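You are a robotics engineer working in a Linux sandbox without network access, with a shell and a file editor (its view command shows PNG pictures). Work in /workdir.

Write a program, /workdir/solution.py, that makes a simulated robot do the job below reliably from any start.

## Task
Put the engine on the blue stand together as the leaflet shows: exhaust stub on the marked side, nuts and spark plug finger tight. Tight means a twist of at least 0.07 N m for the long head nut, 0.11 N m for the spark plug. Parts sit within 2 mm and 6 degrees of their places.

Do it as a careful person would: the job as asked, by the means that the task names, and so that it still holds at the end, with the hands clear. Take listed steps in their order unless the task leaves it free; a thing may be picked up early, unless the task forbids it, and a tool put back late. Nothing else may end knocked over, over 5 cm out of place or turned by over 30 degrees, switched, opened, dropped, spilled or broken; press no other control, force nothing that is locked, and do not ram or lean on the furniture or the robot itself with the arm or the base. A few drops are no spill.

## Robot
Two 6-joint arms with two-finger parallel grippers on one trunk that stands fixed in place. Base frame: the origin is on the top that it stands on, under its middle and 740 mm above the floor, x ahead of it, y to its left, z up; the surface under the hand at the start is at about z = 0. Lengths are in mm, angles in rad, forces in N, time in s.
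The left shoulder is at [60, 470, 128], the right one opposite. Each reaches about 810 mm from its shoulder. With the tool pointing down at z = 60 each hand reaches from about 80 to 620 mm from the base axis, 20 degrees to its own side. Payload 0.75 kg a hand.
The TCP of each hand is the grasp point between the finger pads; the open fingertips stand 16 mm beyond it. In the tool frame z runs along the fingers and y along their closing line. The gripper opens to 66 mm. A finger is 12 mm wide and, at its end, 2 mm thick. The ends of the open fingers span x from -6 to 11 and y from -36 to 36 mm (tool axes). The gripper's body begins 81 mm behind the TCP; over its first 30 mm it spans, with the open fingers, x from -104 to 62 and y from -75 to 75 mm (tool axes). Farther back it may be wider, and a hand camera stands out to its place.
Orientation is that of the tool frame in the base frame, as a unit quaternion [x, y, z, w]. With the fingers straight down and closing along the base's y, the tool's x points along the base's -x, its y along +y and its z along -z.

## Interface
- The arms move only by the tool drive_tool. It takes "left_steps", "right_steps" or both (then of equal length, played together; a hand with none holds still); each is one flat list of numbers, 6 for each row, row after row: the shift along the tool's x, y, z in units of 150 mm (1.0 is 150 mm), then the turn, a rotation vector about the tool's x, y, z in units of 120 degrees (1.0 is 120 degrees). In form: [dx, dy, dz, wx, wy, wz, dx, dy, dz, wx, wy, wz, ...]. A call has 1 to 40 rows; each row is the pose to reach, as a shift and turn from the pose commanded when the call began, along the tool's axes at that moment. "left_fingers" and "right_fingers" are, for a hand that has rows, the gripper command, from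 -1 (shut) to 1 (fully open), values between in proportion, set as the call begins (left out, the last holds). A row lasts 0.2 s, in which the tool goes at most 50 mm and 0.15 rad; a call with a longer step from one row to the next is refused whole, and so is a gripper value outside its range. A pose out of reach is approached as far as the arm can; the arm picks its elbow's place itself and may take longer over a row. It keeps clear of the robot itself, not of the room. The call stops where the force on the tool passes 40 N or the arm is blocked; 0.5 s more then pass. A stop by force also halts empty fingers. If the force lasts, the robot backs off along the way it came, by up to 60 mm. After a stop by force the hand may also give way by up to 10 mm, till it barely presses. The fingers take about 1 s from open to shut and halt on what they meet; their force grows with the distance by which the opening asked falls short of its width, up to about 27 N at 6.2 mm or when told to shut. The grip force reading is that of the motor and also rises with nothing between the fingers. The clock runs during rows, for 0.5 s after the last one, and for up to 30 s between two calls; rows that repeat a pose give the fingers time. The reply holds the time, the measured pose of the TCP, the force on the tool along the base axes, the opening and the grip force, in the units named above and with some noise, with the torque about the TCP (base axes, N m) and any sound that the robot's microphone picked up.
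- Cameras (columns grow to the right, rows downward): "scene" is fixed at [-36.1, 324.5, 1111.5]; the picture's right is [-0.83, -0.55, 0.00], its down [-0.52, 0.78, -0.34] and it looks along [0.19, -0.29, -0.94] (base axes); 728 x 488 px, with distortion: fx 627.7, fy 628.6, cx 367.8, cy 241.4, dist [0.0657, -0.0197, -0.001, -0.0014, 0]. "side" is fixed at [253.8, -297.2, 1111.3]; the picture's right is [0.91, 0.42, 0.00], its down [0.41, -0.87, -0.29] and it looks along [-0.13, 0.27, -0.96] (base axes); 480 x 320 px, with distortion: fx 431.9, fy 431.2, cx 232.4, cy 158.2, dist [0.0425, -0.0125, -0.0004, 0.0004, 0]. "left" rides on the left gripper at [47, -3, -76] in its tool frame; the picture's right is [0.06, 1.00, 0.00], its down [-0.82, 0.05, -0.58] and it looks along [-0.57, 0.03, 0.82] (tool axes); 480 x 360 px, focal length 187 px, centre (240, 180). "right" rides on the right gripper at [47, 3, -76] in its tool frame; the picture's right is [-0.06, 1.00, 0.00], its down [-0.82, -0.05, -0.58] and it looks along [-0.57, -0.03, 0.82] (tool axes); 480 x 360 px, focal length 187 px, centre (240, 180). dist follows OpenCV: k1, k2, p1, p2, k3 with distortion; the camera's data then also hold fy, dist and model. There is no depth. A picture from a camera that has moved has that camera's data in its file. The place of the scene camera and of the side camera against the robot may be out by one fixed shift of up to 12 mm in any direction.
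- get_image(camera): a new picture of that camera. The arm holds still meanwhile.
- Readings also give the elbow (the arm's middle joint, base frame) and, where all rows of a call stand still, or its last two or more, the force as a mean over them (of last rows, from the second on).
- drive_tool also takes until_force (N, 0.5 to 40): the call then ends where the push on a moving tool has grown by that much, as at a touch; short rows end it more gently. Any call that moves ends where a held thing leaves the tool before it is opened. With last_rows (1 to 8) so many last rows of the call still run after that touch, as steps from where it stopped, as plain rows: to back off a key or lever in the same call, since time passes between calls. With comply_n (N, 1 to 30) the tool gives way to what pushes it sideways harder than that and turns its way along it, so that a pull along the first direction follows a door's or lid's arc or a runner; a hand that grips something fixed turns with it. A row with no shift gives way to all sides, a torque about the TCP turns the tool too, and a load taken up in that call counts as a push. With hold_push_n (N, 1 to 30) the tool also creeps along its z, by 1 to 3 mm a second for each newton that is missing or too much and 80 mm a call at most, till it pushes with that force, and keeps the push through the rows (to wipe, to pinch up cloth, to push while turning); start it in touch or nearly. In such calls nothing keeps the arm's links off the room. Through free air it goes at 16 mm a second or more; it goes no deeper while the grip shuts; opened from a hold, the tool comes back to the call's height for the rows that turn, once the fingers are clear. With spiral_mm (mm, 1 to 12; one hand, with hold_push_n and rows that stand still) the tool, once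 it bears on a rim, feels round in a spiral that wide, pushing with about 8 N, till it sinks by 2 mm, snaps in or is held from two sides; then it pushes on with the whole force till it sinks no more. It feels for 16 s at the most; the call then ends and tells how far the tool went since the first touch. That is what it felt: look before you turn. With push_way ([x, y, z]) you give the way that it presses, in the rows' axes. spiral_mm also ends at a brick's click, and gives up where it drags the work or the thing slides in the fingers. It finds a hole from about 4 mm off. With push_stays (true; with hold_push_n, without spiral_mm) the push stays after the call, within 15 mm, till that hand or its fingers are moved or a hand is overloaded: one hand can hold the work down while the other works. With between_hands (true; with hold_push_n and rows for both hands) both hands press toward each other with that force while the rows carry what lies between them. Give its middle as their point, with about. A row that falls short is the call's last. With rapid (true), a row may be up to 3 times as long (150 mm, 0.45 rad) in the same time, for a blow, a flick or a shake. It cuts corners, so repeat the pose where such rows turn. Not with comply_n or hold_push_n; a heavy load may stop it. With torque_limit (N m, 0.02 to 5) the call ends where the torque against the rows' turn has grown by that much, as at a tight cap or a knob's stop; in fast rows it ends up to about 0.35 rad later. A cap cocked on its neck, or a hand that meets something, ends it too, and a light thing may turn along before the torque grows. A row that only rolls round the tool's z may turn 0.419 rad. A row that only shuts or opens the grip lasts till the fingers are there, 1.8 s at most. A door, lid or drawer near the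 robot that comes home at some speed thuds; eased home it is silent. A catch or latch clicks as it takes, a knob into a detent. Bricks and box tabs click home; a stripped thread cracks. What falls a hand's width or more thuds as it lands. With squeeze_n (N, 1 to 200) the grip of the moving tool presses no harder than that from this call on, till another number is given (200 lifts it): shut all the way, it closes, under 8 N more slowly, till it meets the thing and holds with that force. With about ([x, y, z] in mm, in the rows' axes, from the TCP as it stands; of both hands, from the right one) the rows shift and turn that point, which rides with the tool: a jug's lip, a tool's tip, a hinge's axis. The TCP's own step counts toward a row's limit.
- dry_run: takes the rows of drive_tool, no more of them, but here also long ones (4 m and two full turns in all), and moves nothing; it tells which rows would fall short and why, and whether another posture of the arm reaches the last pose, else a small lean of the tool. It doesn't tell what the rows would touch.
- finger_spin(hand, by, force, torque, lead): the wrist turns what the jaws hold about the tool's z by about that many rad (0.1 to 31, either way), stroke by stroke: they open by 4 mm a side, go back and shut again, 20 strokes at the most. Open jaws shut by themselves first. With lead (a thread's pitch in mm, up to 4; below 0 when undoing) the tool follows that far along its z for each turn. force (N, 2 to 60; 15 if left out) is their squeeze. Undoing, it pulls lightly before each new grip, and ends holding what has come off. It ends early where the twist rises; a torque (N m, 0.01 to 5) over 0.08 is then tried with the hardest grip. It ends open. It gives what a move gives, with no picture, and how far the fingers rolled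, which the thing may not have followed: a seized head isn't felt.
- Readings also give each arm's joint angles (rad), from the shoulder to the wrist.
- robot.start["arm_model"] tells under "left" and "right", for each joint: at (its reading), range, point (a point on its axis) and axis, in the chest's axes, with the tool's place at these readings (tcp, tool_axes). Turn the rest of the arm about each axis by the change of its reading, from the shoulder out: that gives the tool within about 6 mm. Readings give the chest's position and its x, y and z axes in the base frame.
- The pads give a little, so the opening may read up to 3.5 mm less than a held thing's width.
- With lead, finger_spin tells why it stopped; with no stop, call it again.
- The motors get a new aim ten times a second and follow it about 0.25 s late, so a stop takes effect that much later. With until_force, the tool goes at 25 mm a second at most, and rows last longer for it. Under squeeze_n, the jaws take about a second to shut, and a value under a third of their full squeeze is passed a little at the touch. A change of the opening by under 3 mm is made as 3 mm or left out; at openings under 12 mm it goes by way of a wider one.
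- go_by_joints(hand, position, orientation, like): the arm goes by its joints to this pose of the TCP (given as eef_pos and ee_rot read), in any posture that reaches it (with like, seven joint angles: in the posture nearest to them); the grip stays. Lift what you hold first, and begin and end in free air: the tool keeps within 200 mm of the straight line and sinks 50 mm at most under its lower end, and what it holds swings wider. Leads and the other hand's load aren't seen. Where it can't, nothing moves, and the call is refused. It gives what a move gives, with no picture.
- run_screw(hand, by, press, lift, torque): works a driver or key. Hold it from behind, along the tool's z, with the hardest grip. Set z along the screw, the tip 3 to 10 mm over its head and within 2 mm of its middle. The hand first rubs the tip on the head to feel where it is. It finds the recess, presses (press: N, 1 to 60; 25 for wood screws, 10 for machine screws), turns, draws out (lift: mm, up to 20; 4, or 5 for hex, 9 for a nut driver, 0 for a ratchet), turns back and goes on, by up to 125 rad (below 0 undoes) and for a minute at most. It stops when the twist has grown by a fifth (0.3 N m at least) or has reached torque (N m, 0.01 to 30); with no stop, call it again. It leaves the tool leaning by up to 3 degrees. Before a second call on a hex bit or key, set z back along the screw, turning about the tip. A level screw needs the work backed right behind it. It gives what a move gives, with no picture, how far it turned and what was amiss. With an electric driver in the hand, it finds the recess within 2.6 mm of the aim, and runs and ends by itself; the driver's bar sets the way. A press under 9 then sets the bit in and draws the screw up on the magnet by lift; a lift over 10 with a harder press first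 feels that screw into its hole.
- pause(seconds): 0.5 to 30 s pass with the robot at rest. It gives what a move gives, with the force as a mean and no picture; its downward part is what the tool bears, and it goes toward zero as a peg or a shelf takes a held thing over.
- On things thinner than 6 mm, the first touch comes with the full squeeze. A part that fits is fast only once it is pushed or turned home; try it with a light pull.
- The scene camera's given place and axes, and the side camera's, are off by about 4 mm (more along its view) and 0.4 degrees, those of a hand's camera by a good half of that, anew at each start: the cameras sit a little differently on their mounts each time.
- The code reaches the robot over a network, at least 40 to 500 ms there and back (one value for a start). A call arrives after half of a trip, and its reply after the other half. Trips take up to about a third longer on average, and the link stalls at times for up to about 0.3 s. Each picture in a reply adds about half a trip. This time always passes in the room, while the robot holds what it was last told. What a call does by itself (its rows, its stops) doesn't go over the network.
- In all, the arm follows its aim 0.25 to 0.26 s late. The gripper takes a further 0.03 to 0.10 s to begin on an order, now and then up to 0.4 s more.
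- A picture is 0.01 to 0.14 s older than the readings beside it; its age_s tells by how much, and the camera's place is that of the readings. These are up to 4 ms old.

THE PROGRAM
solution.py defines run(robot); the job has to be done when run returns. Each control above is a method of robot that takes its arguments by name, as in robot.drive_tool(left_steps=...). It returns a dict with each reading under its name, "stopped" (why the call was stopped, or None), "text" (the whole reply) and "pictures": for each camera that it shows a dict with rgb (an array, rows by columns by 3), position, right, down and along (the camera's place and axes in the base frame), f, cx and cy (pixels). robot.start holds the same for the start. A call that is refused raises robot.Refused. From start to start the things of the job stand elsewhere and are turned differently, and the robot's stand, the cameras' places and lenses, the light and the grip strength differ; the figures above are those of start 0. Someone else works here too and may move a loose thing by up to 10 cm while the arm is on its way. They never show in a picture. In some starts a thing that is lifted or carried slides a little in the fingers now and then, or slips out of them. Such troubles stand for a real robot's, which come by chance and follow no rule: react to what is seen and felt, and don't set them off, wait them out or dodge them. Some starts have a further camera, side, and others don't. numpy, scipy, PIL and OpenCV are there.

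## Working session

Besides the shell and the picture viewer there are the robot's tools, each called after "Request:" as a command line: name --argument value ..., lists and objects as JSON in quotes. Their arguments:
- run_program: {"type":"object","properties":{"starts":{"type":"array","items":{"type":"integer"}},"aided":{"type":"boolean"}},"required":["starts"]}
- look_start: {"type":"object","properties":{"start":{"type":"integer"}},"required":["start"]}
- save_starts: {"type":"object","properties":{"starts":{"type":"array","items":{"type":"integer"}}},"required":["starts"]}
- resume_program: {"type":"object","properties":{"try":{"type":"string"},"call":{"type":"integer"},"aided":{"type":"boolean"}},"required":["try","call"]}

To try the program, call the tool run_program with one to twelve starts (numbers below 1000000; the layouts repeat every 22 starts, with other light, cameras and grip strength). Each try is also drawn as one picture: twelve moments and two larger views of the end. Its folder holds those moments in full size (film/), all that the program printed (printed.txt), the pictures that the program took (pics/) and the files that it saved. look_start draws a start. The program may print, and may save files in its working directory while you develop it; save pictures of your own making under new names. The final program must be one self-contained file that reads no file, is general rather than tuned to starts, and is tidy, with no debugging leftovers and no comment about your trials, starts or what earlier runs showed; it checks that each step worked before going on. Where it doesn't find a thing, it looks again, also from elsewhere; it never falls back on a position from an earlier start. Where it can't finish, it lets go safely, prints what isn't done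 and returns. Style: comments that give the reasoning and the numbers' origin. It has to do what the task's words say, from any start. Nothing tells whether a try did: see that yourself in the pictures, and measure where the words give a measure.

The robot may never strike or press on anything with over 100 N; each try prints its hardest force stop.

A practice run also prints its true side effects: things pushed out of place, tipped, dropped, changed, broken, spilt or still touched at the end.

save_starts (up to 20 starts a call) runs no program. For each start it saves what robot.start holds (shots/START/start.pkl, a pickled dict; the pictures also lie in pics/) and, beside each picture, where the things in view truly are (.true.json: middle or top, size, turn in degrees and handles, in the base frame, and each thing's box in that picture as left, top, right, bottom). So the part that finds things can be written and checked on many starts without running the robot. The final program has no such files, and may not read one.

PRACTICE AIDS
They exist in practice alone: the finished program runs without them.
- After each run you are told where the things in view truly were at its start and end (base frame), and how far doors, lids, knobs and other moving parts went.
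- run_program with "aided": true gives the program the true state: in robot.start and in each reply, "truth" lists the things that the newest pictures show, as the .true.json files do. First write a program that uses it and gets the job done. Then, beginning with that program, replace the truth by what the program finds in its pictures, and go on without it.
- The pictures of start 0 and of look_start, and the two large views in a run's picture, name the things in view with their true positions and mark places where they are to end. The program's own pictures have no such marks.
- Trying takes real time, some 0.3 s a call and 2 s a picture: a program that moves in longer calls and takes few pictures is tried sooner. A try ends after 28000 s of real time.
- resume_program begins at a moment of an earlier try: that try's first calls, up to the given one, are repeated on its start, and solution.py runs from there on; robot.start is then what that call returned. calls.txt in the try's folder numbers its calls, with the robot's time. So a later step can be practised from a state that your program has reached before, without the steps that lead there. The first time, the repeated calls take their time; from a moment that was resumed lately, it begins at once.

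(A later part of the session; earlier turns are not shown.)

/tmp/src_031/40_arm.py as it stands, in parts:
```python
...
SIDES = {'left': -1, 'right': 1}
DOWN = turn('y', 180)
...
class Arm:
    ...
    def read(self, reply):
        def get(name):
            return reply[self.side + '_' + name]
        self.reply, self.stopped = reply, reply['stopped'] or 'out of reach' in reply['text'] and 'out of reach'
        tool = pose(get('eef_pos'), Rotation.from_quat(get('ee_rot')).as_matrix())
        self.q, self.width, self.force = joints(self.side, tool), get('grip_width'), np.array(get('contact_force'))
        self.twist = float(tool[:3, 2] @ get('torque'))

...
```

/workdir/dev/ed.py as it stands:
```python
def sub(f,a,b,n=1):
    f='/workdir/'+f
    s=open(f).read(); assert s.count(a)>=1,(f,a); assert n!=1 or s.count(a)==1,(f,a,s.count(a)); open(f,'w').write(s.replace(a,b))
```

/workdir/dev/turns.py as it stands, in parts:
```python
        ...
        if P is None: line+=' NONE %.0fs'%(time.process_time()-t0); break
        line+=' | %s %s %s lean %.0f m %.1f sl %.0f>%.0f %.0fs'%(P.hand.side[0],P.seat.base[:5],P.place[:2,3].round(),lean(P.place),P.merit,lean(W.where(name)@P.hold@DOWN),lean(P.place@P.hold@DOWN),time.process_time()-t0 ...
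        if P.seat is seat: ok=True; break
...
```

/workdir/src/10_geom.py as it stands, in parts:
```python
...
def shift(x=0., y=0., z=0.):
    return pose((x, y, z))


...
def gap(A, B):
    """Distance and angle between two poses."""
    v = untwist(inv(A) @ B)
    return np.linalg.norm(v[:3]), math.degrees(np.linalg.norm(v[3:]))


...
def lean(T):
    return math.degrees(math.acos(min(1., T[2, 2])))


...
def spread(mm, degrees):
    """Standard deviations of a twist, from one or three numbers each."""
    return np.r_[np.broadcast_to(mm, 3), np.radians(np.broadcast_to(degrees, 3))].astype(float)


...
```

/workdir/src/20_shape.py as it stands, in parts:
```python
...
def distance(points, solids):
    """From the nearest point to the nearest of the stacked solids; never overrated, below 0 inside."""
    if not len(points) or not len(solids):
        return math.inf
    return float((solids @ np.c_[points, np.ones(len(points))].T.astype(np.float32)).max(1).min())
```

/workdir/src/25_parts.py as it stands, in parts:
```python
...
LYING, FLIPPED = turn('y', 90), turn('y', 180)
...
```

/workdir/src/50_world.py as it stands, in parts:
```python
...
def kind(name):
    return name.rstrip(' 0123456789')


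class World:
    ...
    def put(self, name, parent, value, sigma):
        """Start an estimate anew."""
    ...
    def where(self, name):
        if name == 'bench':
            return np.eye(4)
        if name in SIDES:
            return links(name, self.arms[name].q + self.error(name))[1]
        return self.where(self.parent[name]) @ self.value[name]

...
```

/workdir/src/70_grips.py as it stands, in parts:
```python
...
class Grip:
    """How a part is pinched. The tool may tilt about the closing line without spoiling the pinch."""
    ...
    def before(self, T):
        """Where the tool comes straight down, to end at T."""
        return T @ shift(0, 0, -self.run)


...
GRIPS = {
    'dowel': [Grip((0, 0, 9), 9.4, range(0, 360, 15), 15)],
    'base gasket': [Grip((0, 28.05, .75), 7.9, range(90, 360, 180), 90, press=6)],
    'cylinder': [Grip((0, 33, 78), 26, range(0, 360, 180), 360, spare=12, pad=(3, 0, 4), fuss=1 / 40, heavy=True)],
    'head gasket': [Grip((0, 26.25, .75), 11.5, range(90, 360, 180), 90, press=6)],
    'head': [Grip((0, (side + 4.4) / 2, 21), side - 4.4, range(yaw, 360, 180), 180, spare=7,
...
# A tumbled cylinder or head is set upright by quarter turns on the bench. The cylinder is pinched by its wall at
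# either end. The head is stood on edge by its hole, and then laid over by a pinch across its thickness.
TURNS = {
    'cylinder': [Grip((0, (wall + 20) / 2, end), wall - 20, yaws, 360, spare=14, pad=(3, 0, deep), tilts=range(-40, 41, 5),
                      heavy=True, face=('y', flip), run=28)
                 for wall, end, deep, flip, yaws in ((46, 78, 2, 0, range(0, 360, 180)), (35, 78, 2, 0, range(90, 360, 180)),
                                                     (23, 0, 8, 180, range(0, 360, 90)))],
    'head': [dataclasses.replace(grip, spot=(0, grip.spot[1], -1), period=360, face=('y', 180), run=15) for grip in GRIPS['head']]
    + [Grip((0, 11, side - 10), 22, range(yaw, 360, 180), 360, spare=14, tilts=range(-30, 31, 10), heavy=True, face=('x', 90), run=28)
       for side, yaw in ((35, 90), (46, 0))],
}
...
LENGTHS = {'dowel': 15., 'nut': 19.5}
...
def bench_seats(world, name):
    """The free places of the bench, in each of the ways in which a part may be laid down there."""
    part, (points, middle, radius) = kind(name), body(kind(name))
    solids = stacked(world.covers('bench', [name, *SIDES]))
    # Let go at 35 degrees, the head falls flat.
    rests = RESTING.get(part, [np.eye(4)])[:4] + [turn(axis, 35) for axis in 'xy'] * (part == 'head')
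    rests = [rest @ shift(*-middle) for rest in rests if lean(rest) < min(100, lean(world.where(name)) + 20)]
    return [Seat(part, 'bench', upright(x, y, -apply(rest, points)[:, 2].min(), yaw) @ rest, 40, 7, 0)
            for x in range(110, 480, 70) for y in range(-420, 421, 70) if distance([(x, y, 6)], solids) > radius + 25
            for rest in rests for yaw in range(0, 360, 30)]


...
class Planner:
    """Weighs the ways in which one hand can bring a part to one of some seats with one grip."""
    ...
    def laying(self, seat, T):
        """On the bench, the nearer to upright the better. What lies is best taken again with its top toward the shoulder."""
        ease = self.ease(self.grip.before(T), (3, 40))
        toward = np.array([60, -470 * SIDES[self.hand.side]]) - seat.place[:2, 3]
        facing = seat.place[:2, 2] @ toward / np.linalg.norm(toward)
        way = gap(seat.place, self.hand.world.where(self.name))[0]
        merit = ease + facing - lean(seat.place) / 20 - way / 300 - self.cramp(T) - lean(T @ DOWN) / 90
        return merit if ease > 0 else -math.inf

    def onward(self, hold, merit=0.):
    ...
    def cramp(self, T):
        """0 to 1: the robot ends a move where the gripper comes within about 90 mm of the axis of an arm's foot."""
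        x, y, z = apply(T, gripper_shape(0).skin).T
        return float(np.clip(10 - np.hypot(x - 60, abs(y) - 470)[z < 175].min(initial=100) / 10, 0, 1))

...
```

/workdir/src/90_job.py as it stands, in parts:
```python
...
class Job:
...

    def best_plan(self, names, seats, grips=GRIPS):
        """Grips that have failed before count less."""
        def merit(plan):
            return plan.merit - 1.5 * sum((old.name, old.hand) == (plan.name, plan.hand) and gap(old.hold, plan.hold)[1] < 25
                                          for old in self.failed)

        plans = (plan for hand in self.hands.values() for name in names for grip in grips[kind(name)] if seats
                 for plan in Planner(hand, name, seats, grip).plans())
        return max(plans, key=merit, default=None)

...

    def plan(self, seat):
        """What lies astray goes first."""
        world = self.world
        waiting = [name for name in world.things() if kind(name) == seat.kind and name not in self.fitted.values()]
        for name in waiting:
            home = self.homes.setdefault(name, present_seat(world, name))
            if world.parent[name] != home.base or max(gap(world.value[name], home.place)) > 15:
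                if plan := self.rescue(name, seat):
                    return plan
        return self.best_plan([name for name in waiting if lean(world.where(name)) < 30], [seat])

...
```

```bash
cd /workdir/dev; cat > /tmp/e5.py <<'E'
from ed import sub
f='src/70_grips.py'
sub(f,'''                                                     (23, 0, 8, 180, range(0, 360, 90)))],
''','''                                                     (23, 0, 8, 180, range(0, 360, 90)))]
    + [Grip((0, 55.5, side - 2), 45, range(yaw, 360, 180), 360, spare=12, tilts=range(-20, 21, 10), heavy=True, face=('x', 90), run=14)
       for side, yaw in ((35, 90), (42, 0))],
''')
sub(f,'''# either end. The head''','''# either end, or, to swing it round, across its fins. The head''')
sub(f,'''        """On the bench, the nearer to upright the better. What lies is best taken again with its top toward the shoulder."""
        ease = self.ease(self.grip.before(T), (3, 40))
        toward = np.array([60, -470 * SIDES[self.hand.side]]) - seat.place[:2, 3]
        facing = seat.place[:2, 2] @ toward / np.linalg.norm(toward)
        way = gap(seat.place, self.hand.world.where(self.name))[0]
        merit = ease + facing - lean(seat.place) / 20 - way / 300 - self.cramp(T) - lean(T @ DOWN) / 90
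        return merit if ease > 0 else -math.inf
''','''        """On the bench, the nearer to upright and the shorter the way, the better."""
        ease = self.ease(self.grip.before(T), (3, 40))
        way = gap(seat.place, self.hand.world.where(self.name))[0]
        return ease - lean(seat.place) / 20 - way / 300 - self.cramp(T) - lean(T @ DOWN) / 90 if ease > 0 else -math.inf
''')
sub(f,"for x in range(110, 480, 70) for y in range(-420, 421, 70) if distance([(x, y, 6)], solids) > radius + 25","for x in range(110, 480, 60) for y in range(-420, 421, 60) if distance([(x, y, 6)], solids) > radius + 15")
f='src/90_job.py'
s=open('/workdir/'+f).read()
a=s.index('    def best_plan('); b=s.index('    def plan(')
s=s[:a]+'''    def plans(self, names, seats, grips=GRIPS):
        for hand, name in itertools.product(self.hands.values(), names if seats else ()):
            for grip in grips[kind(name)]:
                yield from Planner(hand, name, seats, grip).plans()

    def merit(self, plan):
        """Grips that have failed before count less."""
        return plan.merit - 1.5 * sum((old.name, old.hand) == (plan.name, plan.hand) and gap(old.hold, plan.hold)[1] < 25
                                      for old in self.failed)

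    def detour(self, name, goals, grips):
        """The best plan that lays a part on the bench, so that the next grip can bring it to one of the goals."""
        world, place = self.world, self.world.where(name)
        plans = sorted(self.plans([name], bench_seats(world, name), grips), key=self.merit, reverse=True)
        kept, tried = (world.parent[name], world.value[name]), set()
        try:
            for plan in plans:
                if plan.seat not in tried and len(tried) < 250:
                    tried.add(plan.seat)
                    world.parent[name], world.value[name] = 'bench', plan.place
                    if grips is TURNS and lean(plan.place) < 45 or any(self.plans([name], goals, grips)):
                        return plan
        finally:
            world.parent[name], world.value[name] = kept
        # From upside down, any quarter turn helps.
        return next((plan for plan in plans if lean(plan.place) < lean(place) - 45), None)

    def rescue(self, name, seat):
        """If no one grip brings a part to its seat, it goes by way of its old place or of the bench."""
        world = self.world
        if name in TURNS and lean(world.where(name)) > 30:
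            return self.detour(name, [goal for goal in bench_seats(world, name) if lean(goal.place) < 45], TURNS)
        for goal in (seat, self.homes[name]):
            plans = [max(self.plans([name], [goal]), key=self.merit, default=None)]
            if not plans[0] and seat.kind in LENGTHS and lean(world.where(name)) > 45:
                world.put(name, 'bench', world.where(name) @ shift(0, 0, LENGTHS[seat.kind]) @ FLIPPED, spread(1.5, 3))
                plans = [max(self.plans([name], [goal]), key=self.merit, default=None)]
            if plans[0]:
                return plans[0]
        return self.detour(name, [seat], GRIPS)

'''+s[b:]
s=s.replace("return self.best_plan([name for name in waiting if lean(world.where(name)) < 30], [seat])","return max(self.plans([name for name in waiting if lean(world.where(name)) < 30], [seat]), key=self.merit, default=None)")
s=s.replace('''            plans = [max(self.plans([name], [goal]), key=self.merit, default=None)]
            if not plans[0] and''','''            plan = self.best([name], goal)
            if not plan and''').replace('''                plans = [max(self.plans([name], [goal]), key=self.merit, default=None)]
            if plans[0]:
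                return plans[0]
''','''                plan = self.best([name], goal)
            if plan:
                return plan
''').replace("return max(self.plans([name for name in waiting if lean(world.where(name)) < 30], [seat]), key=self.merit, default=None)","return self.best([name for name in waiting if lean(world.where(name)) < 30], seat)")
s=s.replace('''    def detour(self''','''    def best(self, names, seat):
        return max(self.plans(names, [seat]), key=self.merit, default=None)

    def detour(self''')
open('/workdir/'+f,'w').write(s)
E
PYTHONPATH=. python3 /tmp/e5.py; sed -i "s/line+=' | %s %s %s lean/line+=' | g%d'%P.grip.width+' %s %s %s lean/" turns.py
(timeout 570 python3 turns.py cylinder 15 1 3 5 1 1 > /tmp/b1.txt 2>&1 &  timeout 570 python3 turns.py plug 14 > /tmp/b2.txt 2>&1; wait); cat /tmp/b1.txt /tmp/b2.txt | cut -c1-260
```

```text
10 [197. 187.] face 1 yaw 198: | g45 l bench [225. 201.] lean 90 m -2.5 sl 0>0 1s | g26 l bench [230. 235.] lean 0 m 0.6 sl 50>40 4s | g26 l crank [0. 0.] lean 0 m 3.5 sl 15>15 1s
11 [286. 282.] face 3 yaw 119: | g45 l bench [290. 279.] lean 90 m -2.6 sl 0>0 2s | g15 l bench [290. 245.] lean 0 m 0.5 sl 50>40 5s | g26 l crank [0. 0.] lean 0 m 3.4 sl 20>20 1s
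9 [273. 153.] face 5 yaw 145: | g3 l bench [ 350. -141.] lean 90 m -4.7 sl 35>55 15s | g15 r bench [ 350. -175.] lean 0 m 0.5 sl 50>40 46s | g26 r crank [0. 0.] lean 0 m 3.2 sl 25>25 1s
17 [199. 188.] face 1 yaw 101: | g26 l bench [226. 178.] lean 0 m 0.6 sl 50>40 1s | g26 l crank [0. 0.] lean 0 m 3.4 sl 20>20 0s
10 [242. 201.] face 1 yaw 42: | g26 l bench [228. 236.] lean 0 m 0.5 sl 50>40 2s | g26 l crank [0. 0.] lean 0 m 3.5 sl 15>15 1s
10 [194. 215.] face 1 yaw 330: | g26 l bench [168. 236.] lean 0 m 0.6 sl 50>40 3s | g26 l crank [0. 0.] lean 0 m 3.5 sl 15>15 1s
9 [279. 159.] face 3 yaw 301: | g45 l bench [250. 146.] lean 90 m -2.5 sl 0>0 1s | g15 l bench [230. 175.] lean 0 m -0.1 sl 50>40 3s | g26 l crank [0. 0.] lean 0 m 3.4 sl 20>20 1s
0 [265. 182.] face 5 yaw 38: | g3 l bench [290. 219.] lean 90 m -3.7 sl 10>80 10s | g15 r bench [ 408. -116.] lean 0 m -0.9 sl 50>40 4s | g26 r bench [ 410. -115.] lean 0 m 2.0 sl 0>0 16s | g26 r crank [0. 0.] lean 0 m -0.5 sl 30>30 0s
8 [149. 155.] face 1 yaw 155: | g45 l bench [185. 144.] lean 90 m -2.8 sl 10>10 1s | g26 l bench [172. 176.] lean 0 m -1.2 sl 50>40 1s | g26 l crank [0. 0.] lean 0 m 3.4 sl 20>20 1s
13 [158. 176.] face 1 yaw 275: | g3 l bench [ 355. -141.] lean 90 m -6.2 sl 50>50 6s | g26 r bench [ 350. -175.] lean 0 m 0.6 sl 50>40 16s | g26 r crank [0. 0.] lean 0 m 3.2 sl 25>25 0s
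3 [185. 154.] face 1 yaw 239: | g45 l bench [434.  31.] lean 90 m -4.1 sl 10>10 3s | g26 r bench [410.   5.] lean 0 m 0.5 sl 55>35 5s | g26 l crank [0. 0.] lean 0 m 3.4 sl 20>20 1s
15 [236. 214.] face 3 yaw 262: | g45 l bench [430.  34.] lean 90 m -3.8 sl 10>10 1s | g15 r bench [410.   5.] lean 0 m 0.5 sl 60>30 17s | g26 l crank [0. 0.] lean 0 m 3.4 sl 20>20 1s
12 [199. 165.] face 5 yaw 208: | g3 l bench [ 405. -141.] lean 90 m -4.9 sl 30>60 4s | g26 r bench [ 410. -125.] lean 0 m 0.6 sl 50>40 12s | g26 r crank [0. 0.] lean 0 m 3.1 sl 30>30 0s
8 [179. 273.] face 1 yaw 48: | g26 l bench [174. 182.] lean 0 m 0.5 sl 50>40 2s | g26 l crank [0. 0.] lean 0 m 3.4 sl 20>20 0s
20 [198. 169.] face 1 yaw 137: | g45 l bench [225. 201.] lean 90 m -2.7 sl 0>0 1s | g26 l bench [226. 238.] lean 0 m 0.6 sl 50>40 2s | g26 l crank [0. 0.] lean 0 m 3.4 sl 20>20 1s
Counter({(1, True): 9, (3, True): 3, (5, True): 3})
10 [157. -98.] face -1 yaw 198: | g20 r crank [0. 0.] lean 0 m 2.9 sl 0>90 0s
11 [ 106. -196.] face -1 yaw 119: NONE 1s
9 [ 117. -188.] face -1 yaw 145: NONE 1s
17 [  57. -211.] face -1 yaw 101: NONE 1s
10 [ 58. -71.] face -1 yaw 195: NONE 1s
10 [ 192. -156.] face -1 yaw 42: | g20 r crank [0. 0.] lean 0 m 2.7 sl 5>85 1s
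9 [  38. -115.] face -1 yaw 231: NONE 1s
13 [ 153. -110.] face -1 yaw 53: NONE 1s
11 [130. -26.] face -1 yaw 3: NONE 1s
18 [ 165. -266.] face -1 yaw 101: | g20 r crank [0. 0.] lean 0 m 3.5 sl 10>80 0s
10 [ 226. -151.] face -1 yaw 54: | g20 r crank [0. 0.] lean 0 m 3.6 sl 0>90 1s
4 [ 102. -183.] face -1 yaw 212: NONE 1s
19 [  62. -170.] face -1 yaw 319: NONE 1s
0 [195. -83.] face -1 yaw 76: NONE 1s
Counter({(-1, False): 10, (-1, True): 4})
```

```bash
cd /workdir; wc -l src/*.py; ls dev
```

```text
    90 src/10_geom.py
   115 src/20_shape.py
   265 src/25_parts.py
   250 src/30_view.py
   181 src/40_arm.py
   241 src/50_world.py
   123 src/60_hand.py
   227 src/70_grips.py
    74 src/72_blots.py
   262 src/75_scout.py
   253 src/80_fit.py
   200 src/85_screw.py
   196 src/90_job.py
  2477 total
a1.py
a2.py
a3.py
a4.py
b1.py
base0.py
blot.py
build.py
cam.py
chaos.py
chaos1.py
dbg.py
e1.py
e2.py
e3.py
e4.py
ed.py
engT.pkl
f1.py
f2.py
fing.pkl
full.py
hooks.py
hue.py
kin.py
l2.py
lab.py
last.py
lay.py
log.sh
m1.py
m2.py
m3.py
m4.py
m5.py
m6.py
m7.py
measure.py
mont.py
near.py
obs.pkl
off.py
off2.py
paint.py
pic.py
plans.py
prof.py
q1.py
rect.py
s1.py
s2.py
s3.py
sag.py
sag2.py
show.py
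st19.py
strays.py
surveys.pkl
sv.py
t1.py
t2.py
turns.py
x1.py
x2.py
x3.py
x4.py
x5.py
x6.py
x7.py
x8.py
x9.py
y1.py
y10.py
y11.py
y12.py
y13.py
y2.py
y3.py
y4.py
y5.py
y6.py
y7.py
y8.py
y9.py
z1.py
```

```bash
cd /workdir; cat src/90_job.py
```

```text
# ------------------------------------------------------------------ the job

class Job:
    """Works through the leaflet; after any trouble it takes stock and goes on from there."""

    def __init__(self, robot):
        self.robot = robot
        self.world = World({side: Arm(robot, side) for side in SIDES})
        self.hands = {side: Hand(self.world, side) for side in SIDES}
        self.scout = Scout(robot, self.world, self.hands)
        self.calibrated, self.fitted, self.tight = set(), {}, set()
        self.homes, self.lost, self.failed = {}, {}, []
        self.failures, self.attempts = collections.Counter(), collections.Counter()

    def use(self, hand):
        """Clear the other arm away; with both at home, check that nothing has been moved."""
        if any(other.away() for other in self.hands.values() if other is not hand):
            self.scout.compare(self.scout.overview())

    def calibrate(self, hand):
        self.use(hand)
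        self.scout.calibrate(hand)
        self.calibrated.add(hand.side)

    def plans(self, names, seats, grips=GRIPS):
        for hand, name in itertools.product(self.hands.values(), names if seats else ()):
            for grip in grips[kind(name)]:
                yield from Planner(hand, name, seats, grip).plans()

    def merit(self, plan):
        """Grips that have failed before count less."""
        return plan.merit - 1.5 * sum((old.name, old.hand) == (plan.name, plan.hand) and gap(old.hold, plan.hold)[1] < 25
                                      for old in self.failed)

    def best(self, names, seat):
        return max(self.plans(names, [seat]), key=self.merit, default=None)

    def detour(self, name, goals, grips):
        """The best plan that lays a part on the bench, so that the next grip can bring it to one of the goals."""
        world, place = self.world, self.world.where(name)
        plans = sorted(self.plans([name], bench_seats(world, name), grips), key=self.merit, reverse=True)
        kept, tried = (world.parent[name], world.value[name]), set()
        try:
            for plan in plans:
                if plan.seat not in tried and len(tried) < 250:
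                    tried.add(plan.seat)
                    world.parent[name], world.value[name] = 'bench', plan.place
                    if grips is TURNS and lean(plan.place) < 45 or any(self.plans([name], goals, grips)):
                        return plan
        finally:
            world.parent[name], world.value[name] = kept
        # From upside down, any quarter turn helps.
        return next((plan for plan in plans if lean(plan.place) < lean(place) - 45), None)

    def rescue(self, name, seat):
        """If no one grip brings a part to its seat, it goes by way of its old place or of the bench."""
        world = self.world
        if name in TURNS and lean(world.where(name)) > 30:
            return self.detour(name, [goal for goal in bench_seats(world, name) if lean(goal.place) < 45], TURNS)
        for goal in (seat, self.homes[name]):
            plan = self.best([name], goal)
            if not plan and seat.kind in LENGTHS and lean(world.where(name)) > 45:
                world.put(name, 'bench', world.where(name) @ shift(0, 0, LENGTHS[seat.kind]) @ FLIPPED, spread(1.5, 3))
                plan = self.best([name], goal)
            if plan:
                return plan
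        return self.detour(name, [seat], GRIPS)

    def plan(self, seat):
        """What lies astray goes first."""
        world = self.world
        waiting = [name for name in world.things() if kind(name) == seat.kind and name not in self.fitted.values()]
        for name in waiting:
            home = self.homes.setdefault(name, present_seat(world, name))
            if world.parent[name] != home.base or max(gap(world.value[name], home.place)) > 15:
                if plan := self.rescue(name, seat):
                    return plan
        return self.best([name for name in waiting if lean(world.where(name)) < 30], seat)

    def fit(self, seat):
        world = self.world
        if seat.kind == 'cylinder' and world.parent['cylinder'] == 'bench' and lean(world.where('cylinder')) < 30:
            self.scout.orient()
        plan = self.plan(seat)
        if plan is None:
            raise Trouble(f'no hand reaches both the {seat.kind} and its place')
        print('plan', plan.name, plan.hand.side, plan.seat.base, plan.place[:3, 3], 'lean %.0f drop %.1f merit %.2f slant %.0f %.0f' % (lean(plan.place), plan.drop, plan.merit, lean(world.where(plan.name) @ plan.hold @ DOWN), lean(plan.place @ plan.hold @ DOWN)), plan.grip.spot)
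        self.use(plan.hand)
        try:
            sure = Fitting(plan).run()
        except Trouble as trouble:
            self.failed += [] if isinstance(trouble, Lost) else [plan]
            raise
        if plan.seat.base == 'bench':
            sure = self.scout.inspect(plan.name, apply(plan.place, body(seat.kind)[1]) * (1, 1, 0))
            self.lost.update({} if sure else {plan.name: plan.place[:2, 3]})
        if not sure:
            raise Lost(plan.name)
        if plan.seat is seat:
            self.fitted[seat] = plan.name

    def lies_at(self, name, seat):
        """Whether a part has fallen into a seat or, if it is a wide one, onto the studs' tops."""
        sigma = spread((.6, .6, 1.5), (1, 1, 17 if seat.kind in THREADS else 1))
        return (self.scout.confirm(name, seat.base, shift(0, 0, seat.loose) @ seat.place, sigma, spread((.7, .7, 7), (4, 4, 2)))
                or name in WIDE and seat.base == 'crankcase' and self.scout.confirm(
                    name, seat.base, shift(0, 0, seat.entry) @ seat.place, spread((7, 7, 1), (1.5, 1.5, 8)), spread((4, 4, 4), (9, 9, 4))))

    def find(self, name):
        """A part that left the fingers near a seat is sought there first, then by its colour, then in the other seats."""
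        world, scout = self.world, self.scout
        if kind(name) not in PAINT or name not in self.lost:
            return scout.search(name)
        step = next((step for step in STEPS if any(seat not in self.fitted for seat in step)), [])
        seats = [seat for seat in step if seat.kind == kind(name) and seat not in self.fitted]

        def way(seat):
            return math.dist(self.lost[name], (world.where(seat.base) @ seat.place)[:2, 3])

        # Only a small part bounces far.
        seats = [seat for seat in seats if way(seat) < 100] if name in STANDING else sorted([*seats, self.homes[name]], key=way)
        if not (any(self.lies_at(name, seat) for seat in seats if way(seat) < 60) or scout.hunt(name, self.lost[name])
                or any(self.lies_at(name, seat) for seat in seats if way(seat) >= 60)):
            if name not in STANDING:
                raise Lost(name)
            scout.search(name)
        del self.lost[name]
        for seat in seats:
            T = inv(world.where(seat.base) @ seat.place) @ world.where(name)
            square = abs(wrap(heading(T), GRIPS[seat.kind][0].period)) < 8 and lean(T) < 25
            # What hangs on its studs is taken again if it is heavy; else the next part pushes it home.
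            if square and math.hypot(*T[:2, 3]) < 4 and T[2, 3] < (2.5 if name in STANDING else seat.entry - 1):
                if world.parent[name] != seat.base:
                    world.put(name, seat.base, shift(0, 0, seat.loose) @ seat.place, spread(1, (1, 1, 17)))
                self.fitted.update({seat: name} if seat in step else {})

    def screw(self, seat):
        screwing = Screwing(self.world, self.hands.values(), self.fitted[seat], seat)
        print('stance', screwing.hand.side, round(lean(screwing.slant)), screwing.first, screwing.last)
        self.use(screwing.hand)
        screwing.run()
        self.tight.add(seat)

    def tasks(self):
        """What is still to do, in order: words, action, and what it acts on."""
        for name in dict.fromkeys([*STANDING, *self.lost]):
            # The leaflet matters only as a thing to keep off.
            if not self.world.known(name) and not (name == 'leaflet' and self.failures[name]):
                yield f'find the {kind(name)}', self.find, name
        for side, hand in self.hands.items():
            if side not in self.calibrated:
                yield f'look at the engine with the {side} hand', self.calibrate, hand
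        for step in STEPS:
            yield from ((f'put on a {seat.kind}', self.fit, seat) for seat in step if seat not in self.fitted)
            yield from ((f'tighten a {seat.kind}', self.screw, seat) for seat in step if seat.kind in THREADS and seat not in self.tight)

    def take_stock(self, trouble):
        """Let go, rise clear, and strike out what can no longer be relied on."""
        world = self.world
        gone = [trouble.name] if isinstance(trouble, Lost) else []
        for name in gone + [name for side in SIDES for name in world.carried_by(side)]:
            if world.known(name):
                self.lost[name] = world.where(name)[:2, 3]
            world.forget(name)
            self.fitted = {seat: other for seat, other in self.fitted.items() if other != name}
        for hand in self.hands.values():
            if hand.away():
                hand.arm.fingers(max(20, hand.arm.width + 8 * hand.arm.gripping()), relax=True)
                hand.back_off()

    def work(self):
        while task := next(self.tasks(), None):
            words, action, what = task
            try:
                action(what)
            except (Trouble, self.robot.Refused) as trouble:
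                print(f'Could not {words}: {trouble}.')
                self.take_stock(trouble)
                self.failures[what] += 1
            self.attempts[what] += 1
            # Setting a tumbled part upright takes several rounds, and it may slip more than once.
            if self.failures[what] > (2 if action == self.find else 5) or self.attempts[what] > 12:
                break


def run(robot):
    job = Job(robot)
    job.scout.survey()
    job.work()
    for hand in job.hands.values():
        with contextlib.suppress(Trouble, robot.Refused):
            hand.go_home()
    left = [words for words, _, _ in job.tasks()]
    print('Not done: ' + '; '.join(left) + '.' if left else 'The engine is together.')
```

```bash
cd /workdir; cat src/70_grips.py
```

```text
# ------------------------------------------------------------------ grips

@dataclasses.dataclass
class Grip:
    """How a part is pinched. The tool may tilt about the closing line without spoiling the pinch."""
    spot: tuple                    # the middle of the pinch, in the part's frame turned by one of the yaws
    width: float
    yaws: range                    # of the closing line, from the part's y
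    period: int                    # the part fits its place again after this turn
    spare: float = 10.             # the fingers open this much wider
    pad: tuple = (4.2, 0, 12)      # the point of the pads that meets the spot: 4 mm in from the tips
    tilts: range = range(-45, 41, 5)
    fuss: float = 1 / 60           # the merit that each degree of tilt costs
    heavy: bool = False            # it has to be set down; a light part may slide down its stud by itself
    press: float = 11.             # how far the soft arm may be sent past a touch: about 1 N for each mm
    face: tuple = ('z', 0)         # turns the spot's frame, for a pinch from elsewhere than the top
    run: float = 7.                # the last of the way in goes along the fingers

    def holds(self):
        """The tool's possible poses in the part's frame."""
        for yaw, flip, tilt in itertools.product(self.yaws, (0, 180) if self.spot[1] else (0,), self.tilts):
            spot = turn('z', yaw) @ turn(*self.face) @ shift(*self.spot)
            yield spot @ turn('z', flip) @ turn('y', tilt) @ DOWN @ shift(*np.negative(self.pad))

    def before(self, T):
        """Where the tool comes straight down, to end at T."""
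        return T @ shift(0, 0, -self.run)


# Gaskets, cylinder and head are about as wide as the open jaws or wider, so one finger goes into their
# middle hole. A fingertip just fits the head's plug hole, if it stands nearly upright.
GRIPS = {
    'dowel': [Grip((0, 0, 9), 9.4, range(0, 360, 15), 15)],
    'base gasket': [Grip((0, 28.05, .75), 7.9, range(90, 360, 180), 90, press=6)],
    'cylinder': [Grip((0, 33, 78), 26, range(0, 360, 180), 360, spare=12, pad=(3, 0, 4), fuss=1 / 40, heavy=True)],
    'head gasket': [Grip((0, 26.25, .75), 11.5, range(90, 360, 180), 90, press=6)],
    'head': [Grip((0, (side + 4.4) / 2, 21), side - 4.4, range(yaw, 360, 180), 180, spare=7,
                  tilts=range(-25, 11, 5), fuss=1 / 10, heavy=True, press=8) for side, yaw in ((35, 90), (46, 0))],
    'washer': [Grip((0, 0, 1), 14.1, range(0, 360, 15), 15)],
    'nut': [Grip((0, 0, 12), 11, range(30, 360, 60), 15)],
    # On the plug, the jaws shut narrowest along the line of its visible corners.
    'plug': [Grip((0, 0, 27), 20.8, range(0, 360, 60), 15, tilts=range(-55, 46, 5))],
}
# A tumbled cylinder or head is set upright by quarter turns on the bench. The cylinder is pinched by its wall at
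# either end, or, to swing it round, across its fins. The head is stood on edge by its hole, and then laid over by a pinch across its thickness.
TURNS = {
    'cylinder': [Grip((0, (wall + 20) / 2, end), wall - 20, yaws, 360, spare=14, pad=(3, 0, deep), tilts=range(-40, 41, 5),
                      heavy=True, face=('y', flip), run=28)
                 for wall, end, deep, flip, yaws in ((46, 78, 2, 0, range(0, 360, 180)), (35, 78, 2, 0, range(90, 360, 180)),
                                                     (23, 0, 8, 180, range(0, 360, 90)))]
    + [Grip((0, 55.5, side - 2), 45, range(yaw, 360, 180), 360, spare=12, tilts=range(-20, 21, 10), heavy=True, face=('x', 90), run=14)
       for side, yaw in ((35, 90), (42, 0))],
    'head': [dataclasses.replace(grip, spot=(0, grip.spot[1], -1), period=360, face=('y', 180), run=15) for grip in GRIPS['head']]
    + [Grip((0, 11, side - 10), 22, range(yaw, 360, 180), 360, spare=14, tilts=range(-30, 31, 10), heavy=True, face=('x', 90), run=28)
       for side, yaw in ((35, 90), (46, 0))],
}
# These go over all four studs.
WIDE = ('base gasket', 'cylinder', 'head gasket', 'head')
# These are the same at both ends, so either end may go down.
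LENGTHS = {'dowel': 15., 'nut': 19.5}


@dataclasses.dataclass(eq=False)
class Seat:
    """Where a kind of part belongs on some base; the heights count from that place."""
    kind: str
    base: str
    place: np.ndarray
    hover: float    # where it can be carried in
    entry: float    # where it first meets the base
    loose: float    # where it stays when let go: a threaded part stands on its first thread

    def holds(self, T):
        """Whether a part at T lies in this seat, as far as pictures can tell."""
        return math.dist(T[:3, 3], self.place[:3, 3] + (0, 0, self.loose)) < 2.5


def present_seat(world, name):
    """The seat that a waiting part is in. The board's pins stand 5 mm into the parts, the plug 12.5 mm in its socket."""
    entry = 12.5 if kind(name) == 'plug' and world.parent[name] == 'board' else 5
    return Seat(kind(name), world.parent[name], world.value[name], entry + 25, entry, 0)


def seat_at(part, x, y, z, meets=STUD_TOP, yaw=0, loose=0.):
    return Seat(part, 'crankcase', upright(x, y, z, yaw), max(STUD_TOP, meets) + 18 - z, meets - z, loose)


GASKET = 1.25
CYLINDER_TOP = GASKET - SPIGOT + CYLINDER_HEIGHT
HEAD_TOP = CYLINDER_TOP + GASKET + HEAD_HEIGHT
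# The leaflet's steps 2 to 9. Turned by -90 degrees, the cylinder has its stub over the mark,
# and the head's fins run as in the view from above. STUDS goes crosswise.
STEPS = [[seat_at('dowel', x, y, -6.5) for x, y in DOWEL_STUDS],
         [seat_at('base gasket', 0, 0, 0)],
         [seat_at('cylinder', 0, 0, GASKET - SPIGOT, STUD_TOP - SPIGOT, -90)],
         [seat_at('head gasket', 0, 0, CYLINDER_TOP)],
         [seat_at('head', 0, 0, CYLINDER_TOP + GASKET, yaw=-90)],
         [seat_at('washer', x, y, HEAD_TOP) for x, y in STUDS],
         [seat_at('nut', x, y, HEAD_TOP + 2, loose=5.5) for x, y in STUDS],
         [seat_at('plug', 0, 0, HEAD_TOP - 12, HEAD_TOP - 1.5, loose=6.2)]]


@dataclasses.dataclass
class Plan:
    name: str
    hand: Hand
    grip: Grip
    hold: np.ndarray    # the tool in the part's frame
    seat: Seat
    place: np.ndarray   # the part in the frame of the seat's base
    drop: float         # the height at which it has to be let go
    merit: float


def is_stray(world, name):
    """A small part that lies loose, off its pin or rest."""
    return world.parent[name] == 'bench' and name not in ('cylinder', 'head')


def bench_seats(world, name):
    """The free places of the bench, in each of the ways in which a part may be laid down there."""
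    part, (points, middle, radius) = kind(name), body(kind(name))
    solids = stacked(world.covers('bench', [name, *SIDES]))
    # Let go at 35 degrees, the head falls flat.
    rests = RESTING.get(part, [np.eye(4)])[:4] + [turn(axis, 35) for axis in 'xy'] * (part == 'head')
    rests = [rest @ shift(*-middle) for rest in rests if lean(rest) < min(100, lean(world.where(name)) + 20)]
    return [Seat(part, 'bench', upright(x, y, -apply(rest, points)[:, 2].min(), yaw) @ rest, 40, 7, 0)
            for x in range(110, 480, 60) for y in range(-420, 421, 60) if distance([(x, y, 6)], solids) > radius + 15
            for rest in rests for yaw in range(0, 360, 30)]


def headroom(world, name):
    """At 80 mm the fingers pass over whatever may have been pushed near since the last look. Up on the engine, reach is short."""
    return 80 if world.where(name)[2, 3] < DECK / 2 else 30


class Planner:
    """Weighs the ways in which one hand can bring a part to one of some seats with one grip."""

    def __init__(self, hand, name, seats, grip):
        self.hand, self.name, self.seats, self.grip = hand, name, seats, grip
        self.base, self.engine = hand.world.where(seats[0].base), hand.world.where('crankcase')
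        self.room = hand.room(grip.width + grip.spare, skip=[name, *SIDES], laden=False)
        self.fingers = gripper_shape(grip.width).placed(inv(hand.world.value[hand.camera]))
        self.weighed = {}

    def ease(self, T, heights):
        """At most 1: the least of the joints' slack and the clearance along a rise, each by its due."""
        worst = 1.
        for h in heights:
            q = self.hand.reading(shift(0, 0, h) @ T)
            if (worst := min(worst, slack(q) / 3)) <= 0 or (worst := min(worst, self.room.at(q) / 3 - .3)) <= 0:
                break
        return worst

    def placing(self, seat, T):
        """Merit and drop, if the tool were at T with the part seated."""
        drop = seat.entry - 4
        merit = self.ease(T, (drop, seat.entry, seat.hover))
        if merit <= 0:
            return -math.inf, 0
        if seat.base == 'bench':
            return self.laying(seat, T), 0
        while drop > seat.loose:
            q = self.hand.reading(shift(0, 0, max(seat.loose, drop - 2)) @ T)
            if slack(q) < .75 or self.room.at(q) < (1.6 if self.grip.heavy else 5):
                break
            drop = max(seat.loose, drop - 2)
        over = shift(0, 0, seat.entry) @ T
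        # A nearly stretched arm holds its height poorly.
        bent = min(1.5, (self.hand.reading(over)[2] - 22) / 25)
        return merit + bent + self.hand.shows(over, 'crankcase', self.engine, self.fingers) - drop / 50, drop

    def laying(self, seat, T):
        """On the bench, the nearer to upright and the shorter the way, the better."""
        ease = self.ease(self.grip.before(T), (3, 40))
        way = gap(seat.place, self.hand.world.where(self.name))[0]
        return ease - lean(seat.place) / 20 - way / 300 - self.cramp(T) - lean(T @ DOWN) / 90 if ease > 0 else -math.inf

    def onward(self, hold, merit=0.):
        """The plans for a part that is held so."""
        for seat in self.seats:
            for spin in range(0, 360, 360 if seat.base == 'bench' else self.grip.period):
                place = seat.place @ turn('z', spin)
                T = self.base @ place @ hold
                key = seat, T.round(1).tobytes()
                if key not in self.weighed:
                    self.weighed[key] = self.placing(seat, T)
                more, drop = self.weighed[key]
                if more > -math.inf:
                    yield Plan(self.name, self.hand, self.grip, hold, seat, place, drop, merit + more)

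    def stray_holds(self, part):
        """A dropped part lies right on a top, so the fingertips go down to that top and no farther.

        If it lies on its side, the tool tilts far toward one end, so that it can later stand the part up.
        """
        grip, world = self.grip, self.hand.world
        if lean(part) > 45:
            grip = dataclasses.replace(grip, yaws=range(0, 360, 30), tilts=[*range(-90, -44, 5), *range(45, 91, 5)])
        elif grip.period == 90:
            grip = dataclasses.replace(grip, yaws=range(0, 360, 90))
        for hold in grip.holds():
            T, spot = part @ hold, apply(part @ hold, grip.pad)
            if abs(T[2, 1]) < (.2 if lean(part) > 45 else .5):
                level = spot[2] - world.height(self.name, [spot])
                T = shift(0, 0, max(0, level + .2 - apply(T, gripper_shape(grip.width).skin)[:, 2].min())) @ T
                # Of a tilted fingertip, only the lower corner reaches a flat part.
                if apply(inv(T), spot)[2] > 15.5:
                    corner = min(apply(T, [(0, 0, 15.8), (8.3, 0, 15.8)]), key=lambda point: point[2])
                    T = shift(*(spot - corner)[:2]) @ T
                yield inv(part) @ T

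    def cramp(self, T):
        """0 to 1: the robot ends a move where the gripper comes within about 90 mm of the axis of an arm's foot."""
        x, y, z = apply(T, gripper_shape(0).skin).T
        return float(np.clip(10 - np.hypot(x - 60, abs(y) - 470)[z < 175].min(initial=100) / 10, 0, 1))

    def plans(self):
        part, top = self.hand.world.where(self.name), headroom(self.hand.world, self.name)
        stray = is_stray(self.hand.world, self.name)
        for hold in self.stray_holds(part) if stray else self.grip.holds():
            taking = min(self.ease(part @ hold, (3 * stray, 15)), self.ease(self.grip.before(part @ hold), (15, top / 2, top)))
            if taking > 0:
                yield from self.onward(hold, taking - self.cramp(part @ hold) - lean(part @ hold @ DOWN) * self.grip.fuss)
```

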